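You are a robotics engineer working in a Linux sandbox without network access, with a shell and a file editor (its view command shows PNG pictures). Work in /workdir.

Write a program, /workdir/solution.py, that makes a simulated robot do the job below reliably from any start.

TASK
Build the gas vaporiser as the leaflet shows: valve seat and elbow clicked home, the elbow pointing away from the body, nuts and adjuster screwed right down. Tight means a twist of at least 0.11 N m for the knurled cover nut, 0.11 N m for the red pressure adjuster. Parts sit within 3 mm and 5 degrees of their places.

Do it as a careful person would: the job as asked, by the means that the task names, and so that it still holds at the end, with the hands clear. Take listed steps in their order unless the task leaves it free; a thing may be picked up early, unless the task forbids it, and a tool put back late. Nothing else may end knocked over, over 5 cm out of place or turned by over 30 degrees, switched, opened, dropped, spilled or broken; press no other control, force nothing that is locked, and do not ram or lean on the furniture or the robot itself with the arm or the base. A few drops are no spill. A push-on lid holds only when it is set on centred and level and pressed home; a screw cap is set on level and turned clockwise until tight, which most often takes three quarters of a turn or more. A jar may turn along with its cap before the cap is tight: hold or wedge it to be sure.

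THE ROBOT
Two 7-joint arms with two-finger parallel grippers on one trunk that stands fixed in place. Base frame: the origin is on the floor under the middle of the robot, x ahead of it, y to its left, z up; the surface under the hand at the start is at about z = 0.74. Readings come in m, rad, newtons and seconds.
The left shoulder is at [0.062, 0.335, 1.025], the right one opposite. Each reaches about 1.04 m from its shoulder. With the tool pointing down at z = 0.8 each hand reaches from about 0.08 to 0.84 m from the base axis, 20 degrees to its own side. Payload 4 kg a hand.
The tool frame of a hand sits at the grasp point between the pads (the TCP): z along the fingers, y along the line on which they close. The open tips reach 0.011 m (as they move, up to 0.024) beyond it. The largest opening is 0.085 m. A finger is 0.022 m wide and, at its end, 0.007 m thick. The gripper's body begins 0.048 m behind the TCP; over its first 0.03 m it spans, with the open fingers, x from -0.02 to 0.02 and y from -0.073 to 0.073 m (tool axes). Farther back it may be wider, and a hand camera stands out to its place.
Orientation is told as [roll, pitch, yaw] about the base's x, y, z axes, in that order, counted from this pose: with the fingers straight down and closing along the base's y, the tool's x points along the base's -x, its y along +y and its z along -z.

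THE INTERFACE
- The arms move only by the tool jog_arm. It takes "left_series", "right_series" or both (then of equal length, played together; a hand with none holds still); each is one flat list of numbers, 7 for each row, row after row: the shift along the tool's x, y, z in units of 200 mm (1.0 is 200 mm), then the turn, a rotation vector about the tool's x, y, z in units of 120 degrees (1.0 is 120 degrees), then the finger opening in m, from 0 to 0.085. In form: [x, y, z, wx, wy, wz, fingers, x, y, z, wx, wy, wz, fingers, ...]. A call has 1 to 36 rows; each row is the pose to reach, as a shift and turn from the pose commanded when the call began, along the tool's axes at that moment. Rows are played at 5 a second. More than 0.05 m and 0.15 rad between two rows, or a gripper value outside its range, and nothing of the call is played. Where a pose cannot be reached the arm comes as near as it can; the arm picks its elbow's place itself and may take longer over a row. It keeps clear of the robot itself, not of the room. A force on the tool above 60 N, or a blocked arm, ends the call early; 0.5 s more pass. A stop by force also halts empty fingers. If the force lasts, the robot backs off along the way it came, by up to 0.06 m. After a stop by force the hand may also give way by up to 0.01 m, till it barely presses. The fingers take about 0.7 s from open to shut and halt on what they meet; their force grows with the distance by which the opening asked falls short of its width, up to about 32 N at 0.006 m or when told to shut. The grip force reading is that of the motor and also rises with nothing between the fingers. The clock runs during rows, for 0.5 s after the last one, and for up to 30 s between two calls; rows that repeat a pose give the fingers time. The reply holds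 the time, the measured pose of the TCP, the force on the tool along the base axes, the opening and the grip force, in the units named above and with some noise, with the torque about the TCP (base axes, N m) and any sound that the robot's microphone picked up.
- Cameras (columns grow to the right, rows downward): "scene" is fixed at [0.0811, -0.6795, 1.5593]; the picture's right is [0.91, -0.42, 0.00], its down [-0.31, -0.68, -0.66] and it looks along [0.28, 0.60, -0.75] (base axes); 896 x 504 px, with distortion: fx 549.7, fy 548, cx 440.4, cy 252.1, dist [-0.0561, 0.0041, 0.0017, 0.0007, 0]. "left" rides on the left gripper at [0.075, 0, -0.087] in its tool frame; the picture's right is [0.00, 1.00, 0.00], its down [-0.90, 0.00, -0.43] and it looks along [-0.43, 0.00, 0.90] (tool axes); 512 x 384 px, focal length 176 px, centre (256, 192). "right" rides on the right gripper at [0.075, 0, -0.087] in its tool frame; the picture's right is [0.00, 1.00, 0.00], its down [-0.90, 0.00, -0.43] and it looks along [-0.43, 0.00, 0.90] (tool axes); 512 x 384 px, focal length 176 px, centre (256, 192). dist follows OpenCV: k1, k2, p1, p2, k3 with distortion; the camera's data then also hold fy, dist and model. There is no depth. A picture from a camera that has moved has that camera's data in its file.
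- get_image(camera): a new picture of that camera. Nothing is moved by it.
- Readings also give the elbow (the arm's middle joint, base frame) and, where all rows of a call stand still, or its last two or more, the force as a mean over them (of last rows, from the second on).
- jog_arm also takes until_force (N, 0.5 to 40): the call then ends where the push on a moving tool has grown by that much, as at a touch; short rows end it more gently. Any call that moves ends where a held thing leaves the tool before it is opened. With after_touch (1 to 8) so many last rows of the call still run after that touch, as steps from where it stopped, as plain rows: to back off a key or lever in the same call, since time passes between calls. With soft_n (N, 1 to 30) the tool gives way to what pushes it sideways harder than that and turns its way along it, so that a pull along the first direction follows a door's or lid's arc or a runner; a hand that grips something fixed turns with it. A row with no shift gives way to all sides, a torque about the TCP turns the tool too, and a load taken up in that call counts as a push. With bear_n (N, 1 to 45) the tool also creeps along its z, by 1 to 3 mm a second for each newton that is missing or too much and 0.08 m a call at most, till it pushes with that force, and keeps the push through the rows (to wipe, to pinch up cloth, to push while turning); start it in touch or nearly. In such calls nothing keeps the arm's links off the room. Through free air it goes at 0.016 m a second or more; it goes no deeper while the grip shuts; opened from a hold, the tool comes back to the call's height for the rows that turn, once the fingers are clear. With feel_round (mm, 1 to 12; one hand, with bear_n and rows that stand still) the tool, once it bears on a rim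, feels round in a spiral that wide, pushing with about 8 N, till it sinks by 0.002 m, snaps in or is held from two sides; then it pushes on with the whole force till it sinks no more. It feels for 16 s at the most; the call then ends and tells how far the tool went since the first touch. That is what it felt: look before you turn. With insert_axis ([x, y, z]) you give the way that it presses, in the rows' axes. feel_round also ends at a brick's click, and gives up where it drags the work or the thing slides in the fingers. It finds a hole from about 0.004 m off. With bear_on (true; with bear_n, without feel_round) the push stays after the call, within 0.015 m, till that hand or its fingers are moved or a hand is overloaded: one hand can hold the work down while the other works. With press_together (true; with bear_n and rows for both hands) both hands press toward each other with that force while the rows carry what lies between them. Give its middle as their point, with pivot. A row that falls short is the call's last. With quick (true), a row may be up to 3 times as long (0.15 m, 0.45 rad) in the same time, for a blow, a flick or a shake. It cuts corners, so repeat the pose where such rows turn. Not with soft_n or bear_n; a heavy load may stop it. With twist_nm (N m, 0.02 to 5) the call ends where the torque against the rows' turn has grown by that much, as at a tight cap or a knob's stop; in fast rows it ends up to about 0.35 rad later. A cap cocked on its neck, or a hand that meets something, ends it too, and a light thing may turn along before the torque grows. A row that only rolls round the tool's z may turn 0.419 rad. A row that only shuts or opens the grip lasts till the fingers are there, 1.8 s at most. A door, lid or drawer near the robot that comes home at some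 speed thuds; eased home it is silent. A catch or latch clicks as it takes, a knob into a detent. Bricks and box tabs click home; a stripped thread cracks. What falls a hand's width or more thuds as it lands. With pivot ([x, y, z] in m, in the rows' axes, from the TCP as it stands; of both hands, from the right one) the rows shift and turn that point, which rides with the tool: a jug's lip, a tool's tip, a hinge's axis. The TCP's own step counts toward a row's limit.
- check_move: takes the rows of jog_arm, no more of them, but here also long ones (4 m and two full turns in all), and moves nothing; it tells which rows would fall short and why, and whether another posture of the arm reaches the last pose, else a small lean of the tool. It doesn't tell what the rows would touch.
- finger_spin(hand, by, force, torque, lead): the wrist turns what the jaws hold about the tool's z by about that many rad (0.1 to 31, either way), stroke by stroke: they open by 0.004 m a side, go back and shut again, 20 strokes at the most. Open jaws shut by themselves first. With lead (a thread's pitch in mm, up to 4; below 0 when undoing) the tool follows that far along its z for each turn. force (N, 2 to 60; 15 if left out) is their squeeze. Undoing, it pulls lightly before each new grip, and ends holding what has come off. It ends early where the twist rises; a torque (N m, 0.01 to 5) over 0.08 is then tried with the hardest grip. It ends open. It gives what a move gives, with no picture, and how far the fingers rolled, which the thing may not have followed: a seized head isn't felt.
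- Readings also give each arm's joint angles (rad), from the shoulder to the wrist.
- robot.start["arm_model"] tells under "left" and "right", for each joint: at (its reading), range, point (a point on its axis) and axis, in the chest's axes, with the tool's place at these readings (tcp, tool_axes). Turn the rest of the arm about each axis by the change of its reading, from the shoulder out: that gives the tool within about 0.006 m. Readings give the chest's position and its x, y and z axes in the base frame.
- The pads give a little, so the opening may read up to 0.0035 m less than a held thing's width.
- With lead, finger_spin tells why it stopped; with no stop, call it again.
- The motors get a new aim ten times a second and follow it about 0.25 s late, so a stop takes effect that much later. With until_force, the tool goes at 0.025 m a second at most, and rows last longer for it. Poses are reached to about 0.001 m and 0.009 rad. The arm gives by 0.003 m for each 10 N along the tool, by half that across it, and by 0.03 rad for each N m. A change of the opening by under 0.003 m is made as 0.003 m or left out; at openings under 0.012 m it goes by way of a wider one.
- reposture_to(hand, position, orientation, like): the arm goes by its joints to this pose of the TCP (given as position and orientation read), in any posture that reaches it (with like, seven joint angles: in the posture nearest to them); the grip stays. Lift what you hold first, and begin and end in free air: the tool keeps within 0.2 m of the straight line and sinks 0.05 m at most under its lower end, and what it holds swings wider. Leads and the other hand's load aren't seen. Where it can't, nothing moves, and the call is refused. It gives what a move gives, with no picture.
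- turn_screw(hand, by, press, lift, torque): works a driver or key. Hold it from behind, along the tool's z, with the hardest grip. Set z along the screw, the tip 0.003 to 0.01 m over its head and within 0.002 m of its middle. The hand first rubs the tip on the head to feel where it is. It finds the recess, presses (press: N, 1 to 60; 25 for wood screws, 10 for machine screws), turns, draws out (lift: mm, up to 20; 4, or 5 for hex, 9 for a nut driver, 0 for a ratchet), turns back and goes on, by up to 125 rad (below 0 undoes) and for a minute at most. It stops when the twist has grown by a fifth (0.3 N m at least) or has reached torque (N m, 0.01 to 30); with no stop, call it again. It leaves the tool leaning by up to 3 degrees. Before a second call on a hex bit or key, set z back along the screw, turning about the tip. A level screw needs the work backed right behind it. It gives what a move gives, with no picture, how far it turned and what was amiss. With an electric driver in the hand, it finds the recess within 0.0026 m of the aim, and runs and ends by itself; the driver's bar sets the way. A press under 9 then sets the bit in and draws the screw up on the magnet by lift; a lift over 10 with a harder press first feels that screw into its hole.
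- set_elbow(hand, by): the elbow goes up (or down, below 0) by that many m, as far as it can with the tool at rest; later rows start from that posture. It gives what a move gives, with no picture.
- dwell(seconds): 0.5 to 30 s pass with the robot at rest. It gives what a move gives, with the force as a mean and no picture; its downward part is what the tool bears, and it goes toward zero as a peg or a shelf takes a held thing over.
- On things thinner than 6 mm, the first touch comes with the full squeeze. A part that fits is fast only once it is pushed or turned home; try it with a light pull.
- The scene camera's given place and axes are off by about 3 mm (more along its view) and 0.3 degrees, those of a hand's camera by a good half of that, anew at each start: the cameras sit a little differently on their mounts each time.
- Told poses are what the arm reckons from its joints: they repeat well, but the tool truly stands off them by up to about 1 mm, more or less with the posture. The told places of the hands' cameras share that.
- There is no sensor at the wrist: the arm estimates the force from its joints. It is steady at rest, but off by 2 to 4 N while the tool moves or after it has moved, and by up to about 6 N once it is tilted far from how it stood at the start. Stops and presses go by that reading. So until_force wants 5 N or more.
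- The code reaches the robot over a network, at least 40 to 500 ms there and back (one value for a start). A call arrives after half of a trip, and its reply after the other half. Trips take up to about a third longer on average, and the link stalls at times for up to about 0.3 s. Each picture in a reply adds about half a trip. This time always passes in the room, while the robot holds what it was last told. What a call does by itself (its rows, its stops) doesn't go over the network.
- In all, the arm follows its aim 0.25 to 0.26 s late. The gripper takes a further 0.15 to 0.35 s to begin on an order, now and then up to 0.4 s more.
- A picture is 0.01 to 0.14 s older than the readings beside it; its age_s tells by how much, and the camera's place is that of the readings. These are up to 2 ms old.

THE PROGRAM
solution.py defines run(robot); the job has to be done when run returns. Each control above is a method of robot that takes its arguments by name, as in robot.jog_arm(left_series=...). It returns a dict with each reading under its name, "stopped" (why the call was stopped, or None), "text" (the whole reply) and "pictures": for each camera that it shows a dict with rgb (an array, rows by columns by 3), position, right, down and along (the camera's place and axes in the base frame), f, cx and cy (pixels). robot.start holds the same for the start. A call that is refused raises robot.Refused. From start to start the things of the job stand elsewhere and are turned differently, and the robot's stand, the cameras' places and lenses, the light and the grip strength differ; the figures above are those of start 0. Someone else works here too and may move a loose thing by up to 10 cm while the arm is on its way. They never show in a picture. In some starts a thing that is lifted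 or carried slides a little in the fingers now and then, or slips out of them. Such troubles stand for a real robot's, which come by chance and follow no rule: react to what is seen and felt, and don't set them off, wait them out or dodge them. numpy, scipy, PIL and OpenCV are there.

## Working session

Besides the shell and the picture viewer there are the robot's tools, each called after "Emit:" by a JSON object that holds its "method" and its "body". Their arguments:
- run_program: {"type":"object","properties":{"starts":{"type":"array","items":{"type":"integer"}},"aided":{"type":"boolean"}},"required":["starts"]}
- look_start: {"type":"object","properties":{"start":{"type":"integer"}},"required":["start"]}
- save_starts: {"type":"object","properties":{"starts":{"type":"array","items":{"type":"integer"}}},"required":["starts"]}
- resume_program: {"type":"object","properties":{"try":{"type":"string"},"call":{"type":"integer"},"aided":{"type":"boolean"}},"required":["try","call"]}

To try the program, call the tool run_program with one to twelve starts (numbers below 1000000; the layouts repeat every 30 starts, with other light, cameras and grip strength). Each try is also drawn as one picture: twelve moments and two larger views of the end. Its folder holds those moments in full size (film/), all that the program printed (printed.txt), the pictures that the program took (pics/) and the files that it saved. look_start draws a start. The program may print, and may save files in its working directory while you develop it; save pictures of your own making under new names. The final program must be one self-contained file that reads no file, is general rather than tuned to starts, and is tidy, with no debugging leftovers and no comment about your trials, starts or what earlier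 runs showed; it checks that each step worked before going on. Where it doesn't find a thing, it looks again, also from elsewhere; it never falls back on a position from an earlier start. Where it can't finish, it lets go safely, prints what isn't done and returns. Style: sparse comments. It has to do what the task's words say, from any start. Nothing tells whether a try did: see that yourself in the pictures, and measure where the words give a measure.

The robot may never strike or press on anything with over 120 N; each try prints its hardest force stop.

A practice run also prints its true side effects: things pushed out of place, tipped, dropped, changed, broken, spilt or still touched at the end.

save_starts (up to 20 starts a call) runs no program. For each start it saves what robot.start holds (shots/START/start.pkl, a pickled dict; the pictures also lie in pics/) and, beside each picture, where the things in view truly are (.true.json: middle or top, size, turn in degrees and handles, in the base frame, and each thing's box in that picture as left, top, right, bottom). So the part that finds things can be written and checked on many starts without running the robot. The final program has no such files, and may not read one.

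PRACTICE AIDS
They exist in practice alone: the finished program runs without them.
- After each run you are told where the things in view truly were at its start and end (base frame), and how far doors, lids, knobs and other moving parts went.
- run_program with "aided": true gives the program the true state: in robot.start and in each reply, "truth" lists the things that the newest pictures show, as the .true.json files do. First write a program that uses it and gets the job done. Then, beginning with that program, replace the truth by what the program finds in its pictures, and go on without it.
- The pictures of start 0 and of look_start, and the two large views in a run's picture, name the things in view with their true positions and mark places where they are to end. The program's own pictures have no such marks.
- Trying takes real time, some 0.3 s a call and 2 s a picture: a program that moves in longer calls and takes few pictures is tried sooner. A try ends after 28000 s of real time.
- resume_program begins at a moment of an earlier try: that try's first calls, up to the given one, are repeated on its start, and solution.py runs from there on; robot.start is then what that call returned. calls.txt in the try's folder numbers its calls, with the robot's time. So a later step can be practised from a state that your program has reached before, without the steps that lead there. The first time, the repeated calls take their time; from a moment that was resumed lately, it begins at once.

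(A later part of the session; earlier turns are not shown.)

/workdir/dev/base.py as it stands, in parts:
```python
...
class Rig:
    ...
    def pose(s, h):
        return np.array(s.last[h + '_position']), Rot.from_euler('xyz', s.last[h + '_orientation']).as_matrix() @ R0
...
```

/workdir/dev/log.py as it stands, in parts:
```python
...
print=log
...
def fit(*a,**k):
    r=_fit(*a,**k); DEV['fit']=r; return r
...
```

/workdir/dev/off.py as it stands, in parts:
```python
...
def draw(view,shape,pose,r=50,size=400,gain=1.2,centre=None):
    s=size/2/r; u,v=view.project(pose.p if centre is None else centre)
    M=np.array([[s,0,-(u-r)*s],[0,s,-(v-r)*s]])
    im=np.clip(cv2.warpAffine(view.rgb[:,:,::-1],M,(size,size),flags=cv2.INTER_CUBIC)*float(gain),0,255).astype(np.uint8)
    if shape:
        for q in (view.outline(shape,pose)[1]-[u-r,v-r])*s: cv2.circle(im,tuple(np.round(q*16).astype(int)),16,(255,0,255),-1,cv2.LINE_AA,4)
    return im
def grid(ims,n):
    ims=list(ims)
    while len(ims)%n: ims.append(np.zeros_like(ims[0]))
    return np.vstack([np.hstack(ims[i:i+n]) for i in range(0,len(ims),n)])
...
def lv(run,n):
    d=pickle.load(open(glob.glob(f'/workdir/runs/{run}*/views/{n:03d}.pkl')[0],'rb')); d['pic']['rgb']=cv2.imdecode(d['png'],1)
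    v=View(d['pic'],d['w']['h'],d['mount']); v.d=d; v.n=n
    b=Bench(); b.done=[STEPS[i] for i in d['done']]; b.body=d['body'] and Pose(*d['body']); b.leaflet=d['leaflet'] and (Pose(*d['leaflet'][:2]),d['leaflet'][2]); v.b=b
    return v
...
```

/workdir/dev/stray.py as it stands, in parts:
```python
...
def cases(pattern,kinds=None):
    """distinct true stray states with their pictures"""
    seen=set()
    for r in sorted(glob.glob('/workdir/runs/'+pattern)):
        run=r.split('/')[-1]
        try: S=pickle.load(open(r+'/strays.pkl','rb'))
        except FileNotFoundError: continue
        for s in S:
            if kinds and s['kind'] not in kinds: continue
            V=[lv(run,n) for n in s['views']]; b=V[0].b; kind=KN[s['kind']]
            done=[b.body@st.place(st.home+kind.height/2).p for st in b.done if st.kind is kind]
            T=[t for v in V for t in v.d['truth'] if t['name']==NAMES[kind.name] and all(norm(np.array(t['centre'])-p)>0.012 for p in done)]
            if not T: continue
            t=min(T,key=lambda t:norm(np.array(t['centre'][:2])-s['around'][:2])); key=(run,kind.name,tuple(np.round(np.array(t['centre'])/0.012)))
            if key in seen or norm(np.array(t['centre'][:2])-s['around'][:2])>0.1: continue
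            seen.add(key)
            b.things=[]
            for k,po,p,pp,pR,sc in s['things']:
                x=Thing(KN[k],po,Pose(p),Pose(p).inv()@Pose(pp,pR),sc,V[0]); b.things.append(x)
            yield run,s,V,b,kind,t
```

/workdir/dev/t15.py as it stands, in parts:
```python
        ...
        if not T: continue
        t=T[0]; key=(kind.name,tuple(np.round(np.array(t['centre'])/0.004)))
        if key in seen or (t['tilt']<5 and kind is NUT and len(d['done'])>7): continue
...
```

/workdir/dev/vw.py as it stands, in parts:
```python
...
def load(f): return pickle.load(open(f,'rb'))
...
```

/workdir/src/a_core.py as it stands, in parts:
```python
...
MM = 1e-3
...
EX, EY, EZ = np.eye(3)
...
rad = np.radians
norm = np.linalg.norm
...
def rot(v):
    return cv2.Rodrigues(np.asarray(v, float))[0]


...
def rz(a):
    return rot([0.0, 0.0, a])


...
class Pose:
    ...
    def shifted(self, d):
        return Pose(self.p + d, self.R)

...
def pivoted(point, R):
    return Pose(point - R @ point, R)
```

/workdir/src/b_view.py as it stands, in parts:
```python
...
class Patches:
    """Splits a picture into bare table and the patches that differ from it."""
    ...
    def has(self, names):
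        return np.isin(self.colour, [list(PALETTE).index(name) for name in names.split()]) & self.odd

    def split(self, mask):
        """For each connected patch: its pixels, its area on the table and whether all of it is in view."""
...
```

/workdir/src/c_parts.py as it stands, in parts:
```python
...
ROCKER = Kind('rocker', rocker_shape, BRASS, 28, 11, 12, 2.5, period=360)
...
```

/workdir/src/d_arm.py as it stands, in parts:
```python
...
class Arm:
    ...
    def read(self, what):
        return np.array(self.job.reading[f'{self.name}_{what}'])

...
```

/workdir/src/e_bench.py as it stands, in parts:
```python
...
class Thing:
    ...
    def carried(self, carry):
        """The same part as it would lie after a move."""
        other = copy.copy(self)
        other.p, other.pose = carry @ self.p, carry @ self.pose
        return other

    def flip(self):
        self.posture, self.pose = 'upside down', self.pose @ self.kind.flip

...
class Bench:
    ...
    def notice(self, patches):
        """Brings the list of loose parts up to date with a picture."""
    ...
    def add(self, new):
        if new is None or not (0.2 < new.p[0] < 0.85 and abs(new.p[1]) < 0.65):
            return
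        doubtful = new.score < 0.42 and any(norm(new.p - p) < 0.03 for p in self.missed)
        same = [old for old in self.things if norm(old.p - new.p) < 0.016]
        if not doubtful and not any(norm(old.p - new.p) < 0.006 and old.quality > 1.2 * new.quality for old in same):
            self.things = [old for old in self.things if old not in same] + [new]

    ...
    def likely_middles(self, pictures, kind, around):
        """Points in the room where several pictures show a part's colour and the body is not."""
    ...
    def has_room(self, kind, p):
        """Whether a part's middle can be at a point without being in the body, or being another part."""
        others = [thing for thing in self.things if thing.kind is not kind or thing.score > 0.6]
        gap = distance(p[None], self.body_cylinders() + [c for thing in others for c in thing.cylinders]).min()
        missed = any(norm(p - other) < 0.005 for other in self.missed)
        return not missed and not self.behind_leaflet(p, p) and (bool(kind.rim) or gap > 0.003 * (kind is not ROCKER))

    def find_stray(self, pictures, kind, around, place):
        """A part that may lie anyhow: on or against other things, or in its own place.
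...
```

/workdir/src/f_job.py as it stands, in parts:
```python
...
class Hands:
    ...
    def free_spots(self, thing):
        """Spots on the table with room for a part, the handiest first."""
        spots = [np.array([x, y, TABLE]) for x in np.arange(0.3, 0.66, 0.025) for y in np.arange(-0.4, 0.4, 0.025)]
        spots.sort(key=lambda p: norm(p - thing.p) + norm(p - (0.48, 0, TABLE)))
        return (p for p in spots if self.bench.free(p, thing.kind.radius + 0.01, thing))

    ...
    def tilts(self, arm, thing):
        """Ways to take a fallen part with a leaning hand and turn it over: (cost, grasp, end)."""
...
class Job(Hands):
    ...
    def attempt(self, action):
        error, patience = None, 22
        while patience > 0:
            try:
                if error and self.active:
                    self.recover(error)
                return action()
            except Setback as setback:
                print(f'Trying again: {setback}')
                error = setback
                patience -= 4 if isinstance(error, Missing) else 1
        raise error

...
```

```bash
cd /workdir; cat dev/off.py | cut -c1-260; sed -n 32,44p dev/log.py | cut -c1-420; grep -E 'survey|^cal' runs/038_start166/log.txt
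```

```text
import sys,glob,pickle,json,re
sys.path.insert(0,'/workdir/dev')
for f in sorted(glob.glob('/workdir/src/[a-y]_*.py')): exec(open(f).read(),globals())
def pk(f,h,mount=None):
    d=pickle.load(open(f,'rb'))
    return View(d['pic'],Pose(*d['pose'][h]),d.get('w',{h:0.085})[h],np.zeros(6) if mount is None else mount)
def draw(view,shape,pose,r=50,size=400,gain=1.2,centre=None):
    s=size/2/r; u,v=view.project(pose.p if centre is None else centre)
    M=np.array([[s,0,-(u-r)*s],[0,s,-(v-r)*s]])
    im=np.clip(cv2.warpAffine(view.rgb[:,:,::-1],M,(size,size),flags=cv2.INTER_CUBIC)*float(gain),0,255).astype(np.uint8)
    if shape:
        for q in (view.outline(shape,pose)[1]-[u-r,v-r])*s: cv2.circle(im,tuple(np.round(q*16).astype(int)),16,(255,0,255),-1,cv2.LINE_AA,4)
    return im
def grid(ims,n):
    ims=list(ims)
    while len(ims)%n: ims.append(np.zeros_like(ims[0]))
    return np.vstack([np.hstack(ims[i:i+n]) for i in range(0,len(ims),n)])
def tune(views,make,G,pose,sigma,ks=(3,2,2,1.5,1.5),fixed=()):
    from scipy.optimize import least_squares
    K=[k for k in G if k not in fixed]; x=np.array([G[k] for k in K],float); x0=x.copy()
    poses=pose if isinstance(pose,list) else [pose]*len(views)
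    y=np.zeros(6); sg=np.array(sigma,float)
    def sh(x): return make({**G,**dict(zip(K,x))})
    for k in ks:
        obs=[]
        for v,p0 in zip(views,poses):
            p=p0@Pose(y[:3]*sg[:3],rot(y[3:]*sg[3:])); eye=p.inv()@v.camera.p
            P0,T=sh(x)(eye); P=p@P0; ok=v.sees(P); uv=v.project(P); t=v.project(P+1e-4*T@p.R.T)-uv; n=np.c_[t[:,1],-t[:,0]]/norm(t,axis=1)[:,None]
            off,c=v.edges(uv,n,k); ok&=c>0.05
            Jx=[]
            for i in range(len(x)):
                for e in (1e-3,-1e-3):
                    P1=sh(x+e*np.eye(len(x))[i])(eye)[0]
                    if len(P1)==len(P0): break
                Jx.append((P1-P0)/e)
            obs.append((v,p0,P0[ok],np.array(Jx)[:,ok],(uv+n*off[:,None])[ok],n[ok]))
        def res(z):
            return np.concatenate([((v.project(p0@Pose(z[:3]*sg[:3],rot(z[3:6]*sg[3:]))@(P0+np.tensordot(z[6:]-x,J,1)))-q)*n).sum(1) for v,p0,P0,J,q,n in obs]+[z[:6]*0.3,(z[6:]-x0)*0.2])
        r=least_squares(res,np.r_[y,x],loss='cauchy',f_scale=k/4); y,x=r.x[:6],r.x[6:]
    print({k:round(float(a),2) for k,a in zip(K,x)},'res',np.median(abs(r.fun)).round(2),(y*sg*1e3).round(1))
    return sh(x),[p0@Pose(y[:3]*sg[:3],rot(y[3:]*sg[3:])) for p0 in poses]
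def pv(f):
    d=pickle.load(open(f,'rb'))
    return View(d['pic'],d['w']['h'],d['mount'])
def lv(run,n):
    d=pickle.load(open(glob.glob(f'/workdir/runs/{run}*/views/{n:03d}.pkl')[0],'rb')); d['pic']['rgb']=cv2.imdecode(d['png'],1)
    v=View(d['pic'],d['w']['h'],d['mount']); v.d=d; v.n=n
    b=Bench(); b.done=[STEPS[i] for i in d['done']]; b.body=d['body'] and Pose(*d['body']); b.leaflet=d['leaflet'] and (Pose(*d['leaflet'][:2]),d['leaflet'][2]); v.b=b
    return v
KN={k.name:k for k in KINDS}
def tr(kind,p):
    T=[t for t in DEV['truth'] if t['name']==NAMES[kind.name]]
    return min(T,key=lambda t:norm(np.array(t['centre'][:2])-p[:2])) if T else None
_look=Arm.look
def look(self):
    v=_look(self); DEV['n']+=1; v.n=DEV['n']; b=self.job.bench
    d=dict(pic=dict(f=v.f,cx=256.,cy=192.,position=v.told.p,right=v.told.R[:,0],down=v.told.R[:,1],along=v.told.R[:,2]),png=cv2.imencode('.png',v.rgb)[1],pose={'h':(v.tool.p,v.tool.R)},w={'h':v.width},mount=v.mount.copy(),truth=DEV['truth'],done=[STEPS.index(s) for s in b.done],body=b.body and (b.body.p,b.body.R),leaflet=b.leaflet and (b.leaflet[0].p,b.leaflet[0].R,b.leaflet[1]),hold=self.hold and (self.hold.kind.nam
    os.makedirs('views',exist_ok=True); pickle.dump(d,open(f'views/{v.n:03d}.pkl','wb'))
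    return v
Arm.look=look
_fit=fit
def fit(*a,**k):
    r=_fit(*a,**k); DEV['fit']=r; return r
survey 23.0 (array([0.445, 0.066]), -94) (array([0.627, 0.053]), np.float64(0.22)) ['elbow 0.71', 'nut 0.81', 'nut 0.74', 'nut 0.73', 'cover 0.83', 'juster 0.64', 'nut 0.80', 'e seat 0.78', 'g seat 0.89', 'filter 0.73', 'phragm 0.89', 'rocker 0.72', 'spring 0.65', 'nut 0.22']
cal right (1.0 2.2 -4.9) [ 0.18 -0.05 -0.04] 0.89 (446.1 65.8)
cal left (0.3 -0.8 3.0) [ 0.03 -0.07 -0.04] 0.91 (445.7 66.2)
```

View /workdir/runs/038_start166/film.png

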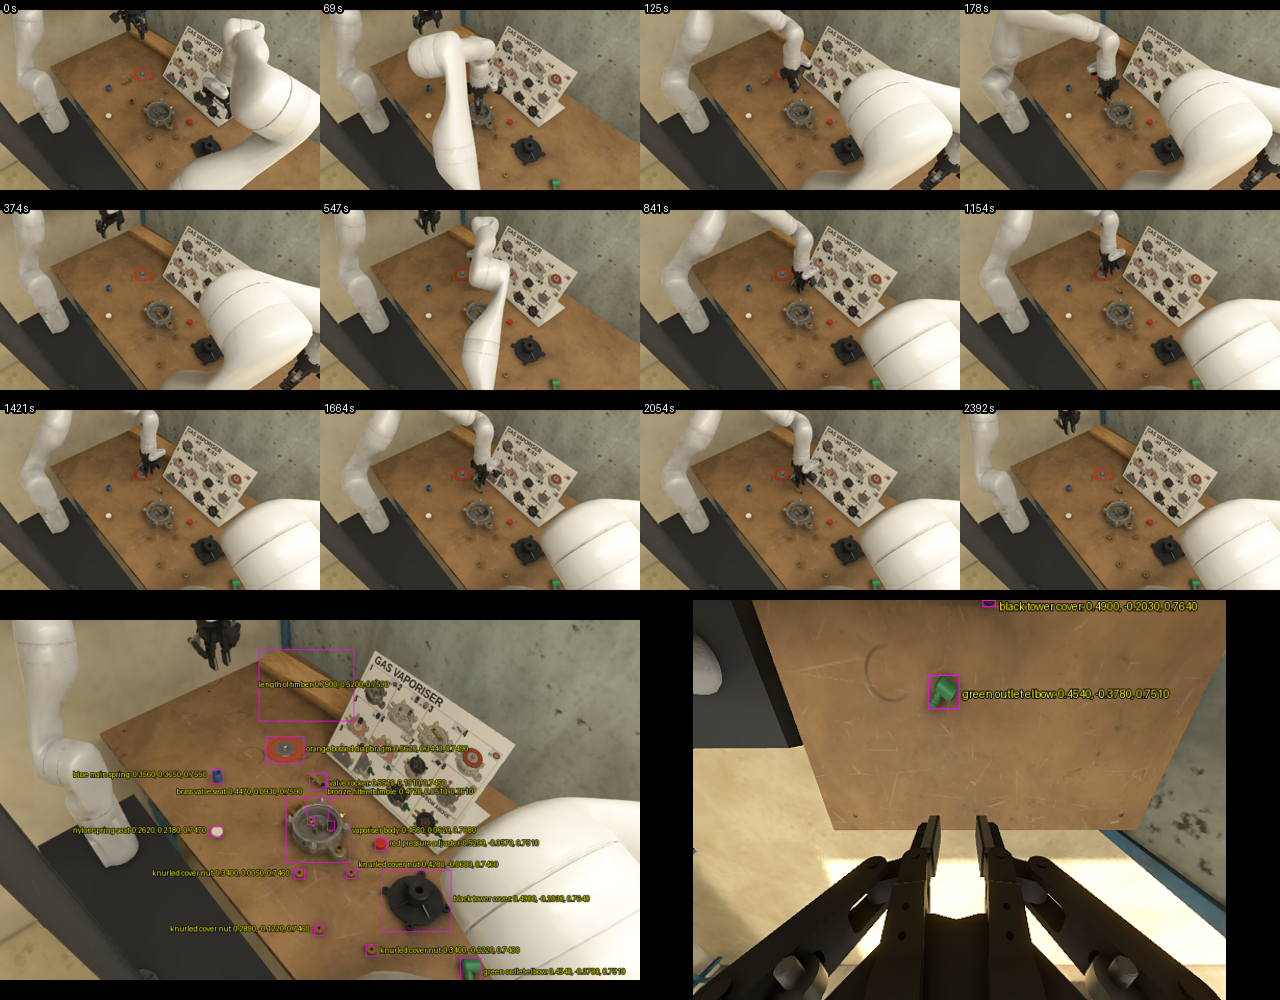

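```bash
cd /workdir; cat > /tmp/t6.py <<'EOF'
exec(open('/workdir/dev/stray.py').read())
import time
class R:
    start=pickle.load(open(sorted(glob.glob('/workdir/shots/*/start.pkl'))[0],'rb')); Refused=Exception
def setup(run,n):
    j=Job(R); v=lv(run,n); b=j.bench=v.b
    b.pictures=[Patches(lv(run,k)) for k in range(1,7)]
    body,done=b.body,b.done; b.body=lv(run,8).b.body; b.done=[]
    for p in b.pictures: b.notice(p)
    b.body,b.done=body,done; b.things=[t for t in b.things if t.kind in b.wanted and t.kind is not ROCKER]
    b.dropped.add(ROCKER); b.notice(Patches(v))
    return j,b
if __name__=='__main__':
    j,b=setup('038_start166',57)
    t=next(t for t in b.things if t.kind is ROCKER); t.flip(); print([(x.kind.name,x.p[:2].round(2).tolist()) for x in b.things])
    S=list(j.free_spots(t)); print(len(S),[p[:2].round(3).tolist() for p in S])
    for p in S[:40]:
        out=[]
        for arm in j.arms:
            c=[]
            for turn in rad([0,45,-45,90,-90,135,-135,180]):
                w=j.tilts(arm,t.carried(Pose(p-t.p)@pivoted(t.p,rz(turn)))); c.append(w[0][0] if w else 99)
            out.append(round(min(c),1))
        print(p[:2].round(3),out)
EOF
timeout 550 python /tmp/t6.py
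```

```text
[('elbow', [0.46, -0.37]), ('nut', [0.34, -0.22]), ('nut', [0.43, -0.07]), ('nut', [0.29, -0.12]), ('cover', [0.49, -0.2]), ('adjuster', [0.53, -0.06]), ('nut', [0.34, 0.0]), ('spring seat', [0.26, 0.22]), ('diaphragm', [0.56, 0.34]), ('spring', [0.35, 0.36]), ('nut', [0.81, 0.48]), ('rocker', [0.55, 0.19])]
74 [[0.55, 0.175], [0.55, 0.2], [0.525, 0.2], [0.525, 0.225], [0.5, 0.225], [0.475, 0.225], [0.45, 0.225], [0.475, 0.25], [0.425, 0.225], [0.45, 0.25], [0.4, 0.225], [0.425, 0.25], [0.375, 0.2], [0.45, 0.275], [0.35, 0.175], [0.4, 0.25], [0.375, 0.225], [0.425, 0.275], [0.35, 0.2], [0.325, 0.15], [0.375, 0.25], [0.4, 0.275], [0.35, 0.225], [0.425, 0.3], [0.3, 0.075], [0.3, 0.1], [0.3, 0.125], [0.375, 0.275], [0.35, 0.25], [0.35, 0.275], [0.325, 0.275], [0.3, 0.3], [0.625, -0.25], [0.65, -0.25], [0.625, -0.275], [0.65, -0.275], [0.6, -0.3], [0.625, -0.3], [0.375, -0.3], [0.65, -0.3], [0.575, -0.325], [0.6, -0.325], [0.625, -0.325], [0.325, -0.3], [0.375, -0.325], [0.65, -0.325], [0.55, -0.35], [0.3, -0.3], [0.35, -0.325], [0.575, -0.35], [0.6, -0.35], [0.325, -0.325], [0.625, -0.35], [0.65, -0.35], [0.3, -0.325], [0.55, -0.375], [0.35, -0.35], [0.575, -0.375], [0.6, -0.375], [0.325, -0.35], [0.625, -0.375], [0.65, -0.375], [0.3, -0.35], [0.55, -0.4], [0.35, -0.375], [0.575, -0.4], [0.6, -0.4], [0.325, -0.375], [0.625, -0.4], [0.65, -0.4], [0.3, -0.375], [0.35, -0.4], [0.325, -0.4], [0.3, -0.4]]
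[0.55  0.175] [99, 99]
[0.55 0.2 ] [99, 99]
[0.525 0.2  ] [99, 99]
[0.525 0.225] [99, 99]
[0.5   0.225] [np.float64(4.8), 99]
[0.475 0.225] [np.float64(7.0), 99]
[0.45  0.225] [np.float64(5.5), 99]
[0.475 0.25 ] [np.float64(5.5), 99]
[0.425 0.225] [np.float64(4.0), 99]
[0.45 0.25] [np.float64(4.5), 99]
[0.4   0.225] [99, 99]
[0.425 0.25 ] [99, 99]
[0.375 0.2  ] [99, 99]
[0.45  0.275] [np.float64(4.5), 99]
[0.35  0.175] [99, 99]
[0.4  0.25] [99, 99]
[0.375 0.225] [99, 99]
[0.425 0.275] [np.float64(3.8), 99]
[0.35 0.2 ] [99, 99]
[0.325 0.15 ] [99, 99]
[0.375 0.25 ] [99, 99]
[0.4   0.275] [99, 99]
[0.35  0.225] [99, 99]
[0.425 0.3  ] [99, 99]
[0.3   0.075] [99, 99]
[0.3 0.1] [99, 99]
[0.3   0.125] [99, 99]
[0.375 0.275] [99, 99]
[0.35 0.25] [np.float64(4.0), np.float64(4.7)]
[0.35  0.275] [np.float64(3.9), np.float64(4.9)]
[0.325 0.275] [np.float64(3.3), np.float64(3.8)]
[0.3 0.3] [99, np.float64(2.4)]
[ 0.625 -0.25 ] [99, np.float64(1.9)]
[ 0.65 -0.25] [99, np.float64(1.3)]
[ 0.625 -0.275] [99, np.float64(1.7)]
[ 0.65  -0.275] [99, np.float64(1.4)]
[ 0.6 -0.3] [99, np.float64(1.9)]
[ 0.625 -0.3  ] [99, np.float64(1.4)]
[ 0.375 -0.3  ] [np.float64(3.8), np.float64(2.5)]
[ 0.65 -0.3 ] [99, np.float64(1.4)]
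```

```bash
cd /workdir; show(){ echo "#### $1"; tac runs/038_start$1/log.txt | sed '/forced drop/q' | tac | grep -v '^    ' | grep -vE 'NOTE retrieve' | sed 's/NOTE //; s/Trying again: //' | cut -c1-${3:-110} | head -$2; }; show 170 46; show 172 42
```

```text
#### 170
forced drop at (-13.9 11.5 0.0) real 397
  fell_in False
forced
== 137.7 valve seat
  stray valve seat v23 s0.69 at(-9.1 25.9 16.2) tilt27 truth(-9.3 24.4 17.0) tilt90
grip cost 11.7 gap -1.8 open 21.7 at (-6.2 18.9 38.4) z [ 0.05  0.27 -0.96] y [0.16 0.95 0.28]
drag True (-11.0 0.9 0.0)
there was no room round the valve seat
== 173.1 valve seat
  stray valve seat v27 s0.67 at(-18.6 28.3 21.1) tilt92 truth(-15.6 25.8 17.0) tilt90
grip cost 7.9 gap -0.3 open 25.9 at (-16.3 25.0 40.9) z [ 0.  0. -1.] y [0.82 0.58 0.  ]
the valve seat is caught
== 215.3 valve seat
  stray valve seat v31 s0.74 at(-19.6 25.6 16.0) tilt82 truth(-19.7 24.1 17.0) tilt90
grip cost 7.8 gap 0.4 open 23.0 at (-17.3 22.3 42.0) z [ 0.  0. -1.] y [0.82 0.58 0.  ]
drag True (10.6 2.9 0.0)
there was no room round the valve seat
== 258.4 valve seat
  stray valve seat v35 s0.70 at(-13.8 26.7 15.8) tilt87 truth(-14.4 25.9 17.0) tilt90
grip cost 11.4 gap -1.9 open 20.7 at (-13.4 22.7 38.8) z [ 0.  0. -1.] y [1.   0.09 0.  ]
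  set_down
lift_filter True
there was no room round the valve seat
== 313.8 filter
  stray valve seat v40 s0.71 at(-18.7 26.4 17.9) tilt90 truth(-13.7 25.5 17.0) tilt90
grip cost 4.4 gap 1.2 open 28.9 at (-16.4 23.1 43.8) z [ 0.  0. -1.] y [0.82 0.58 0.  ]
the fingers missed the valve seat
== 350.9 filter
  stray valve seat v44 s0.57 at(-16.5 42.8 77.8) tilt10 truth(-17.7 24.3 17.0) tilt90
grip cost 0.0 gap 17.8 open 24.2 at (-16.5 42.8 97.8) z [ 0.  0. -1.] y [0.94 0.35 0.  ]
the fingers missed the valve seat
== 376.9 filter
  stray valve seat v48 None truth(-17.6 24.1 17.0) tilt90
  inspect right filter upright [ 0.604 -0.026] s0.84 v51 err(0.6 0.0) tilt0
  sits True v55 d(0.5 -0.3) 0.0 s0.62 truth (14.1 27.3) foot 10 tilt 0 yaw -58
== 427.2 valve seat
  inspect left None v59 for valve seat lying [0.743 0.12 ] s0.25 v58 err(231.8 159.7) tilt90
  stray valve seat v60 None truth(-17.7 24.4 17.0) tilt90
  inspect left None v67 for valve seat lying [0.832 0.233] s0.36 v66 err(321.1 273.2) tilt90
  stray valve seat v68 None truth(-17.7 24.4 17.0) tilt90
  inspect left None v71 for valve seat lying [0.697 0.126] s0.32 v67 err(185.6 165.5) tilt90
  stray valve seat v72 None truth(-16.3 20.4 17.0) tilt90
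  inspect left None v79 for valve seat lying [0.471 0.02 ] s0.21 v78 err(-40.4 59.9) tilt90
  stray valve seat v80 None truth(-18.0 24.4 17.0) tilt90
  inspect left None v83 for valve seat lying [ 0.429 -0.015] s0.31 v79 err(-81.6 24.8) tilt90
  stray valve seat v84 None truth(-17.9 24.4 17.0) tilt90
#### 172
forced drop at (-7.2 41.3 0.0) real 580
  fell_in False
forced
== 309.4 valve seat
  stray valve seat v35 s0.64 at(-12.3 30.4 19.3) tilt93 truth(-8.0 29.1 17.0) tilt90
grip cost 15.0 gap -2.8 open 20.5 at (-16.6 17.8 39.7) z [ 0.08  0.23 -0.97] y [ 0.95 -0.33  0.  ]
drag True (-7.6 -7.9 0.0)
there was no room round the valve seat
== 354.6 valve seat
  stray valve seat v39 s0.72 at(-7.9 30.9 17.2) tilt92 truth(-8.0 30.3 17.0) tilt90
grip cost 15.3 gap -3.7 open 30.3 at (-7.9 30.9 40.1) z [ 0.  0. -1.] y [0.75 0.66 0.  ]
  set_down
lift_filter True
there was no room round the valve seat
== 418.4 filter
  stray valve seat v44 s0.71 at(-6.6 29.8 14.0) tilt79 truth(-7.8 30.1 17.0) tilt90
grip cost 8.8 gap -1.2 open 29.3 at (-6.6 29.8 39.8) z [ 0.  0. -1.] y [0.98 0.19 0.  ]
lift_filter False
drag True (-14.4 -7.0 0.0)
there was no room round the valve seat
== 468.2 filter
  stray valve seat v48 s0.68 at(-17.4 33.1 15.6) tilt44 truth(-14.8 30.7 17.0) tilt90
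grip cost 11.9 gap -1.9 open 29.4 at (-13.9 25.9 38.5) z [ 0.  0. -1.] y [0.9  0.44 0.  ]
the fingers missed the valve seat
== 509.7 filter
  stray valve seat v52 s0.67 at(82.1 0.1 41.7) tilt7 truth(-17.7 29.9 17.0) tilt90
  stray valve seat v55 s0.60 at(82.5 0.7 41.1) tilt12 truth(-17.7 29.9 17.0) tilt90
grip cost 0.9 gap 5.1 open 24.0 at (82.5 0.7 67.2) z [ 0.  0. -1.] y [0.32 0.95 0.  ]
the fingers missed the valve seat
== 561.4 filter
  stray valve seat v59 s0.66 at(-19.9 28.8 16.8) tilt45 truth(-17.4 29.8 17.0) tilt90
grip cost 12.8 gap -1.5 open 30.6 at (-14.7 22.8 39.6) z [ 0.  0. -1.] y [0.76 0.66 0.  ]
drag True (15.9 1.7 0.0)
there was no room round the valve seat
== 603.9 filter
  stray valve seat v63 s0.66 at(-11.8 29.9 15.5) tilt23 truth(-11.8 30.2 17.0) tilt90
grip cost 8.4 gap 0.3 open 26.0 at (-10.0 26.3 41.4) z [ 0.  0. -1.] y [0.9  0.44 0.  ]
the fingers missed the valve seat
== 647.7 filter
  stray valve seat v67 s0.59 at(-3.9 36.6 15.2) tilt63 truth(-10.5 31.0 17.0) tilt90
grip cost 15.9 gap -3.1 open 27.6 at (-4.5 28.7 38.0) z [ 0.  0. -1.] y [ 1.   -0.07  0.  ]
drag True (-16.0 -16.5 0.0)
```

```bash
cd /workdir; cat > /tmp/t7.py <<'EOF'
exec(open('/workdir/dev/stray.py').read())
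ims=[]
for run,n in (('038_start170',48),('038_start170',60),('038_start172',35),('038_start172',52)):
    for k in range(3):
        v=lv(run,n+k); ims.append(draw(v,None,v.b.body.shifted(0.02*EZ),r=62,size=420))
cv2.imwrite('/workdir/v/a.png',grid(ims,3)[::1])
EOF
python /tmp/t7.py; sed -n '/^class Patches/,$p' src/b_view.py | head -90
```

```text
class Patches:
    """Splits a picture into bare table and the patches that differ from it."""

    def __init__(self, view):
        self.view = view
        rows, columns = np.indices(view.rgb.shape[:2])
        self.spot = view.cast(np.dstack([columns, rows]))
        far = norm(self.spot - view.camera.p, axis=2) / (view.camera.p[2] - TABLE)
        self.seen = view.sees(self.spot) & (far < 2.2)
        red, green, blue = np.log(cv2.GaussianBlur(view.image, (0, 0), 0.7) + 6).transpose(2, 0, 1)
        tint = np.dstack([red - green, green - blue, green])
        wood = self.seen & (far < 1.5) & (self.spot[..., 0] > 0.3) & (np.abs(self.spot[..., 1]) < 0.65)
        if wood.sum() < 2000:
            wood = self.seen
        table = np.array([0.28, 0.4, np.median(green)])
        for within in (0.22, 0.1):
            like = wood & (norm(tint[..., :2] - table[:2], axis=2) < within)
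            table = np.median(tint[like], axis=0) if like.any() else table
        tint -= table
        self.colour = np.argmin([norm((tint - c) * (1, 1, 0.25), axis=2) for c in PALETTE.values()], axis=0)
        around = cv2.medianBlur(np.uint8(np.clip(green * 40, 0, 255)), 51) / 40
        shade = np.maximum(-tint[..., 2:], 0)
        off = np.minimum(norm(tint[..., :2], axis=2), norm(tint[..., :2] - shade * SHADOW_TINT, axis=2))
        odd = (off > 0.1 + 0.02 * shade[..., 0]) | (green - around > 0.3)
        self.odd = ndimage.binary_opening(ndimage.binary_closing(odd), np.ones((3, 3))) & self.seen
        self.bare = self.seen & ~self.odd
        nearby = cv2.medianBlur(np.uint8(np.clip(tint * 100 + 128, 0, 255)), 71) / 100 - 1.28
        self.sharp = (norm((tint - nearby)[..., :2], axis=2) > 0.12) | (green - around > 0.3)

    def has(self, names):
        return np.isin(self.colour, [list(PALETTE).index(name) for name in names.split()]) & self.odd

    def split(self, mask):
        """For each connected patch: its pixels, its area on the table and whether all of it is in view."""
        labels, _ = ndimage.label(ndimage.binary_opening(mask, np.ones((4, 4))))
        cut = set(labels[ndimage.binary_dilation(~self.seen)])
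        for label in np.flatnonzero(np.bincount(labels.ravel())[1:] > 25) + 1:
            rows, columns = np.nonzero(labels == label)
            area = cv2.contourArea(hull(self.spot[rows, columns, :2]))
            yield (rows, columns), area, label not in cut

    def share(self, mask, P):
        """The share of the visible points that fall on the mask; None if few are visible."""
        ok = self.view.sees(P)
        u, v = np.round(self.view.project(P[ok])).astype(int).T
        return float(mask[v, u].mean()) if ok.sum() > 0.7 * len(P) else None


def hull(points):
    return cv2.convexHull(np.float32(points))


def middle(outline):
    m = cv2.moments(outline)
    return np.array([m['m10'], m['m01']]) / max(m['m00'], 1e-9)


def overlap(a, b):
    common = cv2.intersectConvexConvex(a, b)[0]
    return common / max(cv2.contourArea(a) + cv2.contourArea(b) - common, 1e-9)


# Edge pieces, in mm; a shape is a function from the eye's place to points and tangents.

def ring(x, y, z, r, a0=0.0, a1=2 * np.pi, gap=2.0):
    n = max(6, int(r * (a1 - a0) / gap))
    a = a0 + (np.arange(n) + 0.5) / n * (a1 - a0)
    return np.c_[x + r * np.cos(a), y + r * np.sin(a), np.full(n, z)], np.c_[-np.sin(a), np.cos(a), 0 * a]


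def line(a, b, gap=2.0):
    a, b = np.array(a, float), np.array(b, float)
    n = max(2, int(norm(b - a) / gap))
    return a + (np.arange(n)[:, None] + 0.5) / n * (b - a), np.tile(unit(b - a), (n, 1))


def join(pieces):
    return np.vstack([p for p, _ in pieces]) * MM, np.vstack([t for _, t in pieces])


def posed(shape, offset):
    def moved(eye):
        P, T = shape(offset.inv() @ eye)
        return offset @ P, T @ offset.R.T
    return moved


class Solid:
    """A shape made of round rods (end, end, radius), with further circles (middle, axis, radius) on it."""
```

View /workdir/v/a.png

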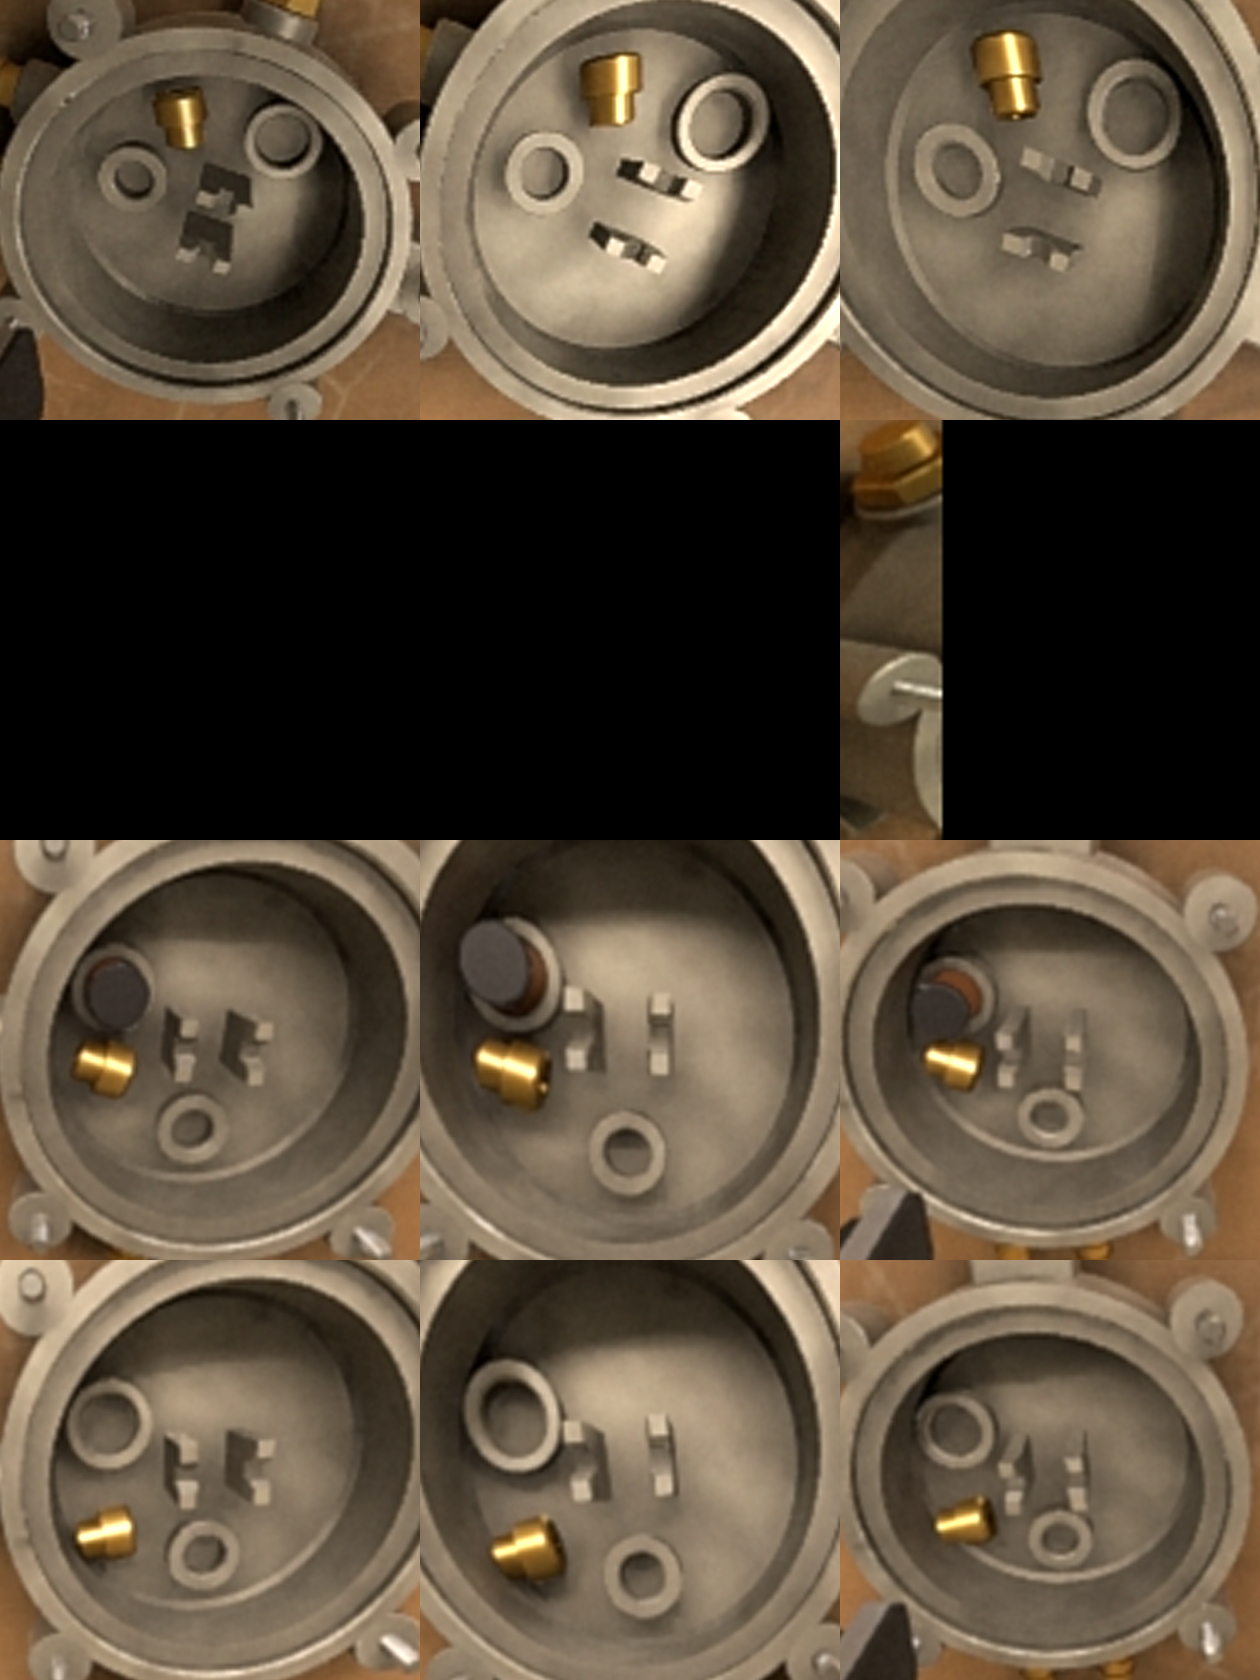

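```bash
cd /workdir; sed -n '20,$p' dev/stray.py | cut -c1-330; sed -n '/^def fit/,/^class Patches/p' src/b_view.py; sed -n '/^class Solid/,$p' src/b_view.py; sed -n '/def edges/,/^def /p' src/b_view.py
```

```text
            for k,po,p,pp,pR,sc in s['things']:
                x=Thing(KN[k],po,Pose(p),Pose(p).inv()@Pose(pp,pR),sc,V[0]); b.things.append(x)
            yield run,s,V,b,kind,t
def fit(views, shape, pose, sigma, reaches=(3, 3, 2, 1.5, 1.5), mount_sigma=None):
    """Moves a pose till the shape's edges lie on those of the pictures.

    sigma holds the prior spread of the shift and the turn along the pose's own axes (0: fixed).
    With mount_sigma the camera's place on the hand is refined too.
    Returns the pose and, from 0 to 1, how well the edges agree."""
    spread = np.r_[sigma, np.zeros(6) if mount_sigma is None else mount_sigma]
    free = spread > 0
    start, moved, score = pose, np.zeros(12), 0.0
    moved[6:] = views[0].mount
    for reach in reaches:
        rows, offsets, contrasts = [], [], []
        for view in views:
            P, uv, n = view.outline(shape, pose)
            if len(P) < 4:
                continue
            offset, contrast = view.edges(uv, n, reach)
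            camera = view.camera
            q = camera.inv() @ P
            gq = np.c_[n, -(n * q[:, :2]).sum(1) / q[:, 2]] * view.f / q[:, 2:]
            g = gq @ camera.R.T @ start.R
            rows.append(np.c_[g, np.cross((P - pose.p) @ start.R, g), -gq, -np.cross(q, gq)])
            offsets.append(offset)
            contrasts.append(contrast)
        if not rows:
            return pose, 0.0
        J, r, contrast = np.vstack(rows)[:, free], np.concatenate(offsets), np.concatenate(contrasts)
        prior = (0.6 / spread[free]) ** 2
        step = np.zeros(free.sum())
        for scale in reach * np.array([1, 0.5, 0.3, 0.25, 0.25]):
            w = np.clip(contrast / 0.04 - 1, 0, 1) / (1 + ((r - J @ step) / scale) ** 2)
            step = np.linalg.solve(J.T @ (J * w[:, None]) + np.diag(prior), J.T @ (w * r) - prior * moved[free])
        moved[free] += step
        pose = start @ Pose(moved[:3], rot(moved[3:6]))
        views[0].mount[:] = moved[6:]
        score = float(np.mean(np.tanh(contrast / 0.12) * np.exp(-0.5 * (r - J @ step) ** 2)))
    return pose, score


def search(view, shape, pose, radius, turns=(0.0,)):
    """The best match of the shape among level shifts within the radius and the given turns."""
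    pitch = 0.8 * norm(pose.p - view.camera.p) / view.f
    k = np.arange(-int(radius / pitch), int(radius / pitch) + 1) * pitch
    shifts = np.array([(x, y, 0) for x in k for y in k if np.hypot(x, y) <= radius])
    best, best_score = pose, -1.0
    for turn in turns:
        turned = Pose(pose.p, rz(turn) @ pose.R)
        P, uv, n = view.outline(shape, turned)
        if len(P) < 8:
            continue
        scores = view.edge_score(view.project(P + shifts[:, None]), n)
        if scores.max() > best_score:
            best, best_score = turned.shifted(shifts[scores.argmax()]), float(scores.max())
    return best, best_score


# Colours as they differ from the table's: log red/green, log green/blue, log brightness.
PALETTE = {'white': (-0.22, -0.25, 0.65), 'grey': (-0.2, -0.24, -0.1), 'dark': (-0.2, -0.3, -0.8),
           'brass': (-0.03, 0.28, -0.1), 'glint': (-0.13, 0.05, 0.6), 'bronze': (0.21, 0.13, -0.4),
           'red': (0.7, -0.1, -0.4), 'green': (-0.7, 0.1, 0.0), 'blue': (-0.55, -0.7, -1.0)}
SHADOW_TINT = (0.04, 0.1)


class Patches:
class Solid:
    """A shape made of round rods (end, end, radius), with further circles (middle, axis, radius) on it."""

    def __init__(self, rods, circles=(), bore=0.0, gap=1.5):
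        self.rods = [(np.array(a, float), np.array(b, float), r) for a, b, r in rods]
        self.bore, self.gap = bore, gap
        self.circles = [self.circle(np.array(c, float), np.array(axis, float), r) for c, axis, r in circles]

    def circle(self, middle, axis, r):
        u = unit(np.cross(axis, EY))
        frame = np.array([u, np.cross(axis, u), axis])
        P, T = ring(0, 0, 0, r, gap=min(self.gap, r / 4))
        return P @ frame + middle, T @ frame

    def hits(self, P, eye, shrink=0.0):
        """Which lines from the points to the eye pass through the solid."""
        ray, hit = eye - P, np.zeros(len(P), bool)
        for a, b, r in self.rods:
            axis = unit(b - a)
            along, rate = (P - a) @ axis, ray @ axis + 1e-9
            ends = np.sort([(shrink - along) / rate, (norm(b - a) - shrink - along) / rate], axis=0)
            o, d = P - a - along[:, None] * axis, ray - rate[:, None] * axis
            dd = (d * d).sum(1) + 1e-9
            mid = -(o * d).sum(1) / dd
            half = mid ** 2 - ((o * o).sum(1) - (r - shrink) ** 2) / dd
            root = np.sqrt(np.maximum(half, 0))
            enters, leaves = np.maximum(np.maximum(mid - root, ends[0]), 0), np.minimum(mid + root, ends[1])
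            widest = np.maximum(*(norm(o + t[:, None] * d, axis=1) for t in (enters, leaves)))
            hit |= (half > 0) & (leaves > enters) & (widest > self.bore + shrink)
        return hit

    def __call__(self, eye):
        eye, pieces = eye / MM, list(self.circles)
        for a, b, r in self.rods:
            axis = unit(b - a)
            d = eye - a - (eye - a) @ axis * axis
            if norm(d) > r + 15:
                c = r / norm(d)
                for side in (-1, 1):
                    e = r * (c * unit(d) + side * np.sqrt(1 - c * c) * np.cross(axis, unit(d)))
                    pieces.append(line(a + e, b + e, self.gap))
        P, T = join(pieces)
        seen = ~self.hits(P / MM, eye, 0.3)
        return P[seen], T[seen]
    def edges(self, uv, n, reach):
        """Offset along each normal to the likeliest edge, and that edge's contrast."""
        t = np.arange(-reach - 1, reach + 1.01, 0.5)
        profile = self.sample(uv[:, None] + n[:, None] * t[:, None], mode=cv2.INTER_CUBIC)
        g = norm(profile[:, 2:] - profile[:, :-2], axis=2) / self.level
        peaks = (g[:, 1:-1] >= g[:, 2:]) & (g[:, 1:-1] > g[:, :-2])
        score = peaks * np.sqrt(g[:, 1:-1]) * np.exp(-0.5 * (t[2:-2] / reach) ** 2)
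        i, k = score.argmax(1) + 1, np.arange(len(uv))
        a, b, c = g[k, i - 1], g[k, i], g[k, i + 1]
        return t[i + 1] + 0.25 * (a - c) / np.minimum(a - 2 * b + c, -1e-6), b * (score.max(1) > 0)

    def edge_score(self, uv, n):
        """Mean contrast across the given edge points (last but one axis), less that along them."""
        def step(d):
            return norm(self.sample(uv + 0.8 * d) - self.sample(uv - 0.8 * d), axis=-1) / self.level
        across, along = step(n), step(n[..., ::-1] * [1, -1])
        return (np.tanh(across / 0.25) - np.tanh(along / 0.25)).mean(-1)


def fit(views, shape, pose, sigma, reaches=(3, 3, 2, 1.5, 1.5), mount_sigma=None):
```

```bash
cd /workdir; cat > /tmp/t8.py <<'EOF'
exec(open('/workdir/dev/stray.py').read().replace("/0.012)))","/0.004)))"))
import time
k,n=int(sys.argv[1]),int(sys.argv[2]); kinds=sys.argv[4].split(',')
for i,(run,s,V,b,kind,t) in enumerate(cases(sys.argv[3],kinds)):
    if i%n!=k: continue
    t0=time.time(); P=[Patches(v) for v in V]
    r=b.find_stray(P,kind,s['around'],Pose(*s['place']))
    c=np.array(t['centre'])
    if r is None: print(run[:3],run[-3:],V[0].n,kind.name[-4:],'NONE',flush=True); continue
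    e=norm(r.middle-c)/MM; tilt=np.degrees(np.arccos(r.pose.R[2,2])); dt=min(abs(tilt-t['tilt']),abs(180-tilt-t['tilt']))
    print(run[:3],run[-3:],V[0].n,kind.name[-4:],'ok ' if e<3 and dt<20 else 'BAD',f"s{r.score:.2f} e{e:.1f} tilt {tilt:.0f}/{t['tilt']} {time.time()-t0:.0f}s",flush=True)
EOF
cat > /tmp/p8.sh <<'EOF'
(timeout 560 python /tmp/t8.py 0 2 "$1" "$2" > /tmp/o0 & timeout 560 python /tmp/t8.py 1 2 "$1" "$2" > /tmp/o1; wait); sort /tmp/o0 /tmp/o1 > /tmp/$3; echo ok $(grep -c ' ok ' /tmp/$3) of $(wc -l < /tmp/$3); grep -v ' ok ' /tmp/$3
EOF
time bash /tmp/p8.sh '03[78]*' 'valve seat' base.txt
```

```text
ok 26 of 32
037 159 40 seat BAD s0.73 e6.1 tilt 91/90 17s
038 170 23 seat BAD s0.69 e1.7 tilt 27/90 16s
038 170 27 seat BAD s0.67 e5.7 tilt 92/90 16s
038 172 35 seat BAD s0.64 e5.0 tilt 93/90 15s
038 172 48 seat BAD s0.68 e3.8 tilt 44/90 16s
038 174 36 seat BAD s0.77 e6.1 tilt 65/90 17s
real	4m27.921s
user	8m20.059s
sys	0m1.974s
```

```bash
cd /workdir; cat > /tmp/t9.py <<'EOF'
exec(open('/workdir/dev/stray.py').read().replace("/0.012)))","/0.004)))"))
want={('159',40),('170',23),('170',27),('172',35),('172',48),('174',36)}
ims=[]; k=int(sys.argv[1]); i=0
for run,s,V,b,kind,t in cases('03[78]*1[57][9024]',['valve seat']):
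    if (run[-3:],V[0].n) not in want: continue
    i+=1
    if i%2!=k: continue
    P=[Patches(v) for v in V]; c=np.array(t['centre']); mid=kind.height/2*EZ
    M=b.likely_middles(P,kind,s['around'])
    F=[]
    for a in rad(np.arange(0,360,15)):
        R=rz(a)@rot(np.pi/2*EY); F.append(fit(V,kind.shape,Pose(c-R@mid,R),np.array([.002]*3+[.1,.1,0]),(3,2,1.5))[::-1])
    sc,pose=max(F,key=lambda f:f[0])
    print(run[-3:],V[0].n,f'true s{sc:.2f} e{norm(pose@mid-c)/MM:.1f}','middles',[round(norm(m-c)/MM) for m in M],'room',b.has_room(kind,pose@mid))
    for v,p in zip(V,P):
        ims.append(draw(v,kind.shape,pose,r=22,size=200,centre=c))
        v2=copy.copy(v); v2.rgb=np.uint8(np.dstack([p.has('brass'),p.has('glint'),p.has('white')])*200); ims.append(draw(v2,None,pose,r=22,size=200,centre=c))
cv2.imwrite(f'/tmp/g{k}.png',grid(ims,6))
EOF
python /tmp/t9.py 0 & python /tmp/t9.py 1; wait; python -c "
import cv2,numpy as np; cv2.imwrite('/workdir/v/a.png',np.vstack([cv2.imread(f'/tmp/g{k}.png') for k in (1,0)]))"
```

```text
170 23 true s0.73 e0.8 middles [5, 65, 97, 63, 70, 120] room True
172 35 true s0.68 e1.9 middles [3, 69, 63, 68, 109, 154] room True
174 36 true s0.74 e0.7 middles [10, 63, 57, 118, 56, 142] room True
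159 40 true s0.78 e0.5 middles [3, 74, 68, 57, 67, 104] room True
170 27 true s0.72 e1.8 middles [5, 67, 70, 57, 102, 84] room True
172 48 true s0.72 e0.9 middles [5, 65, 64, 66, 147, 115] room True
```

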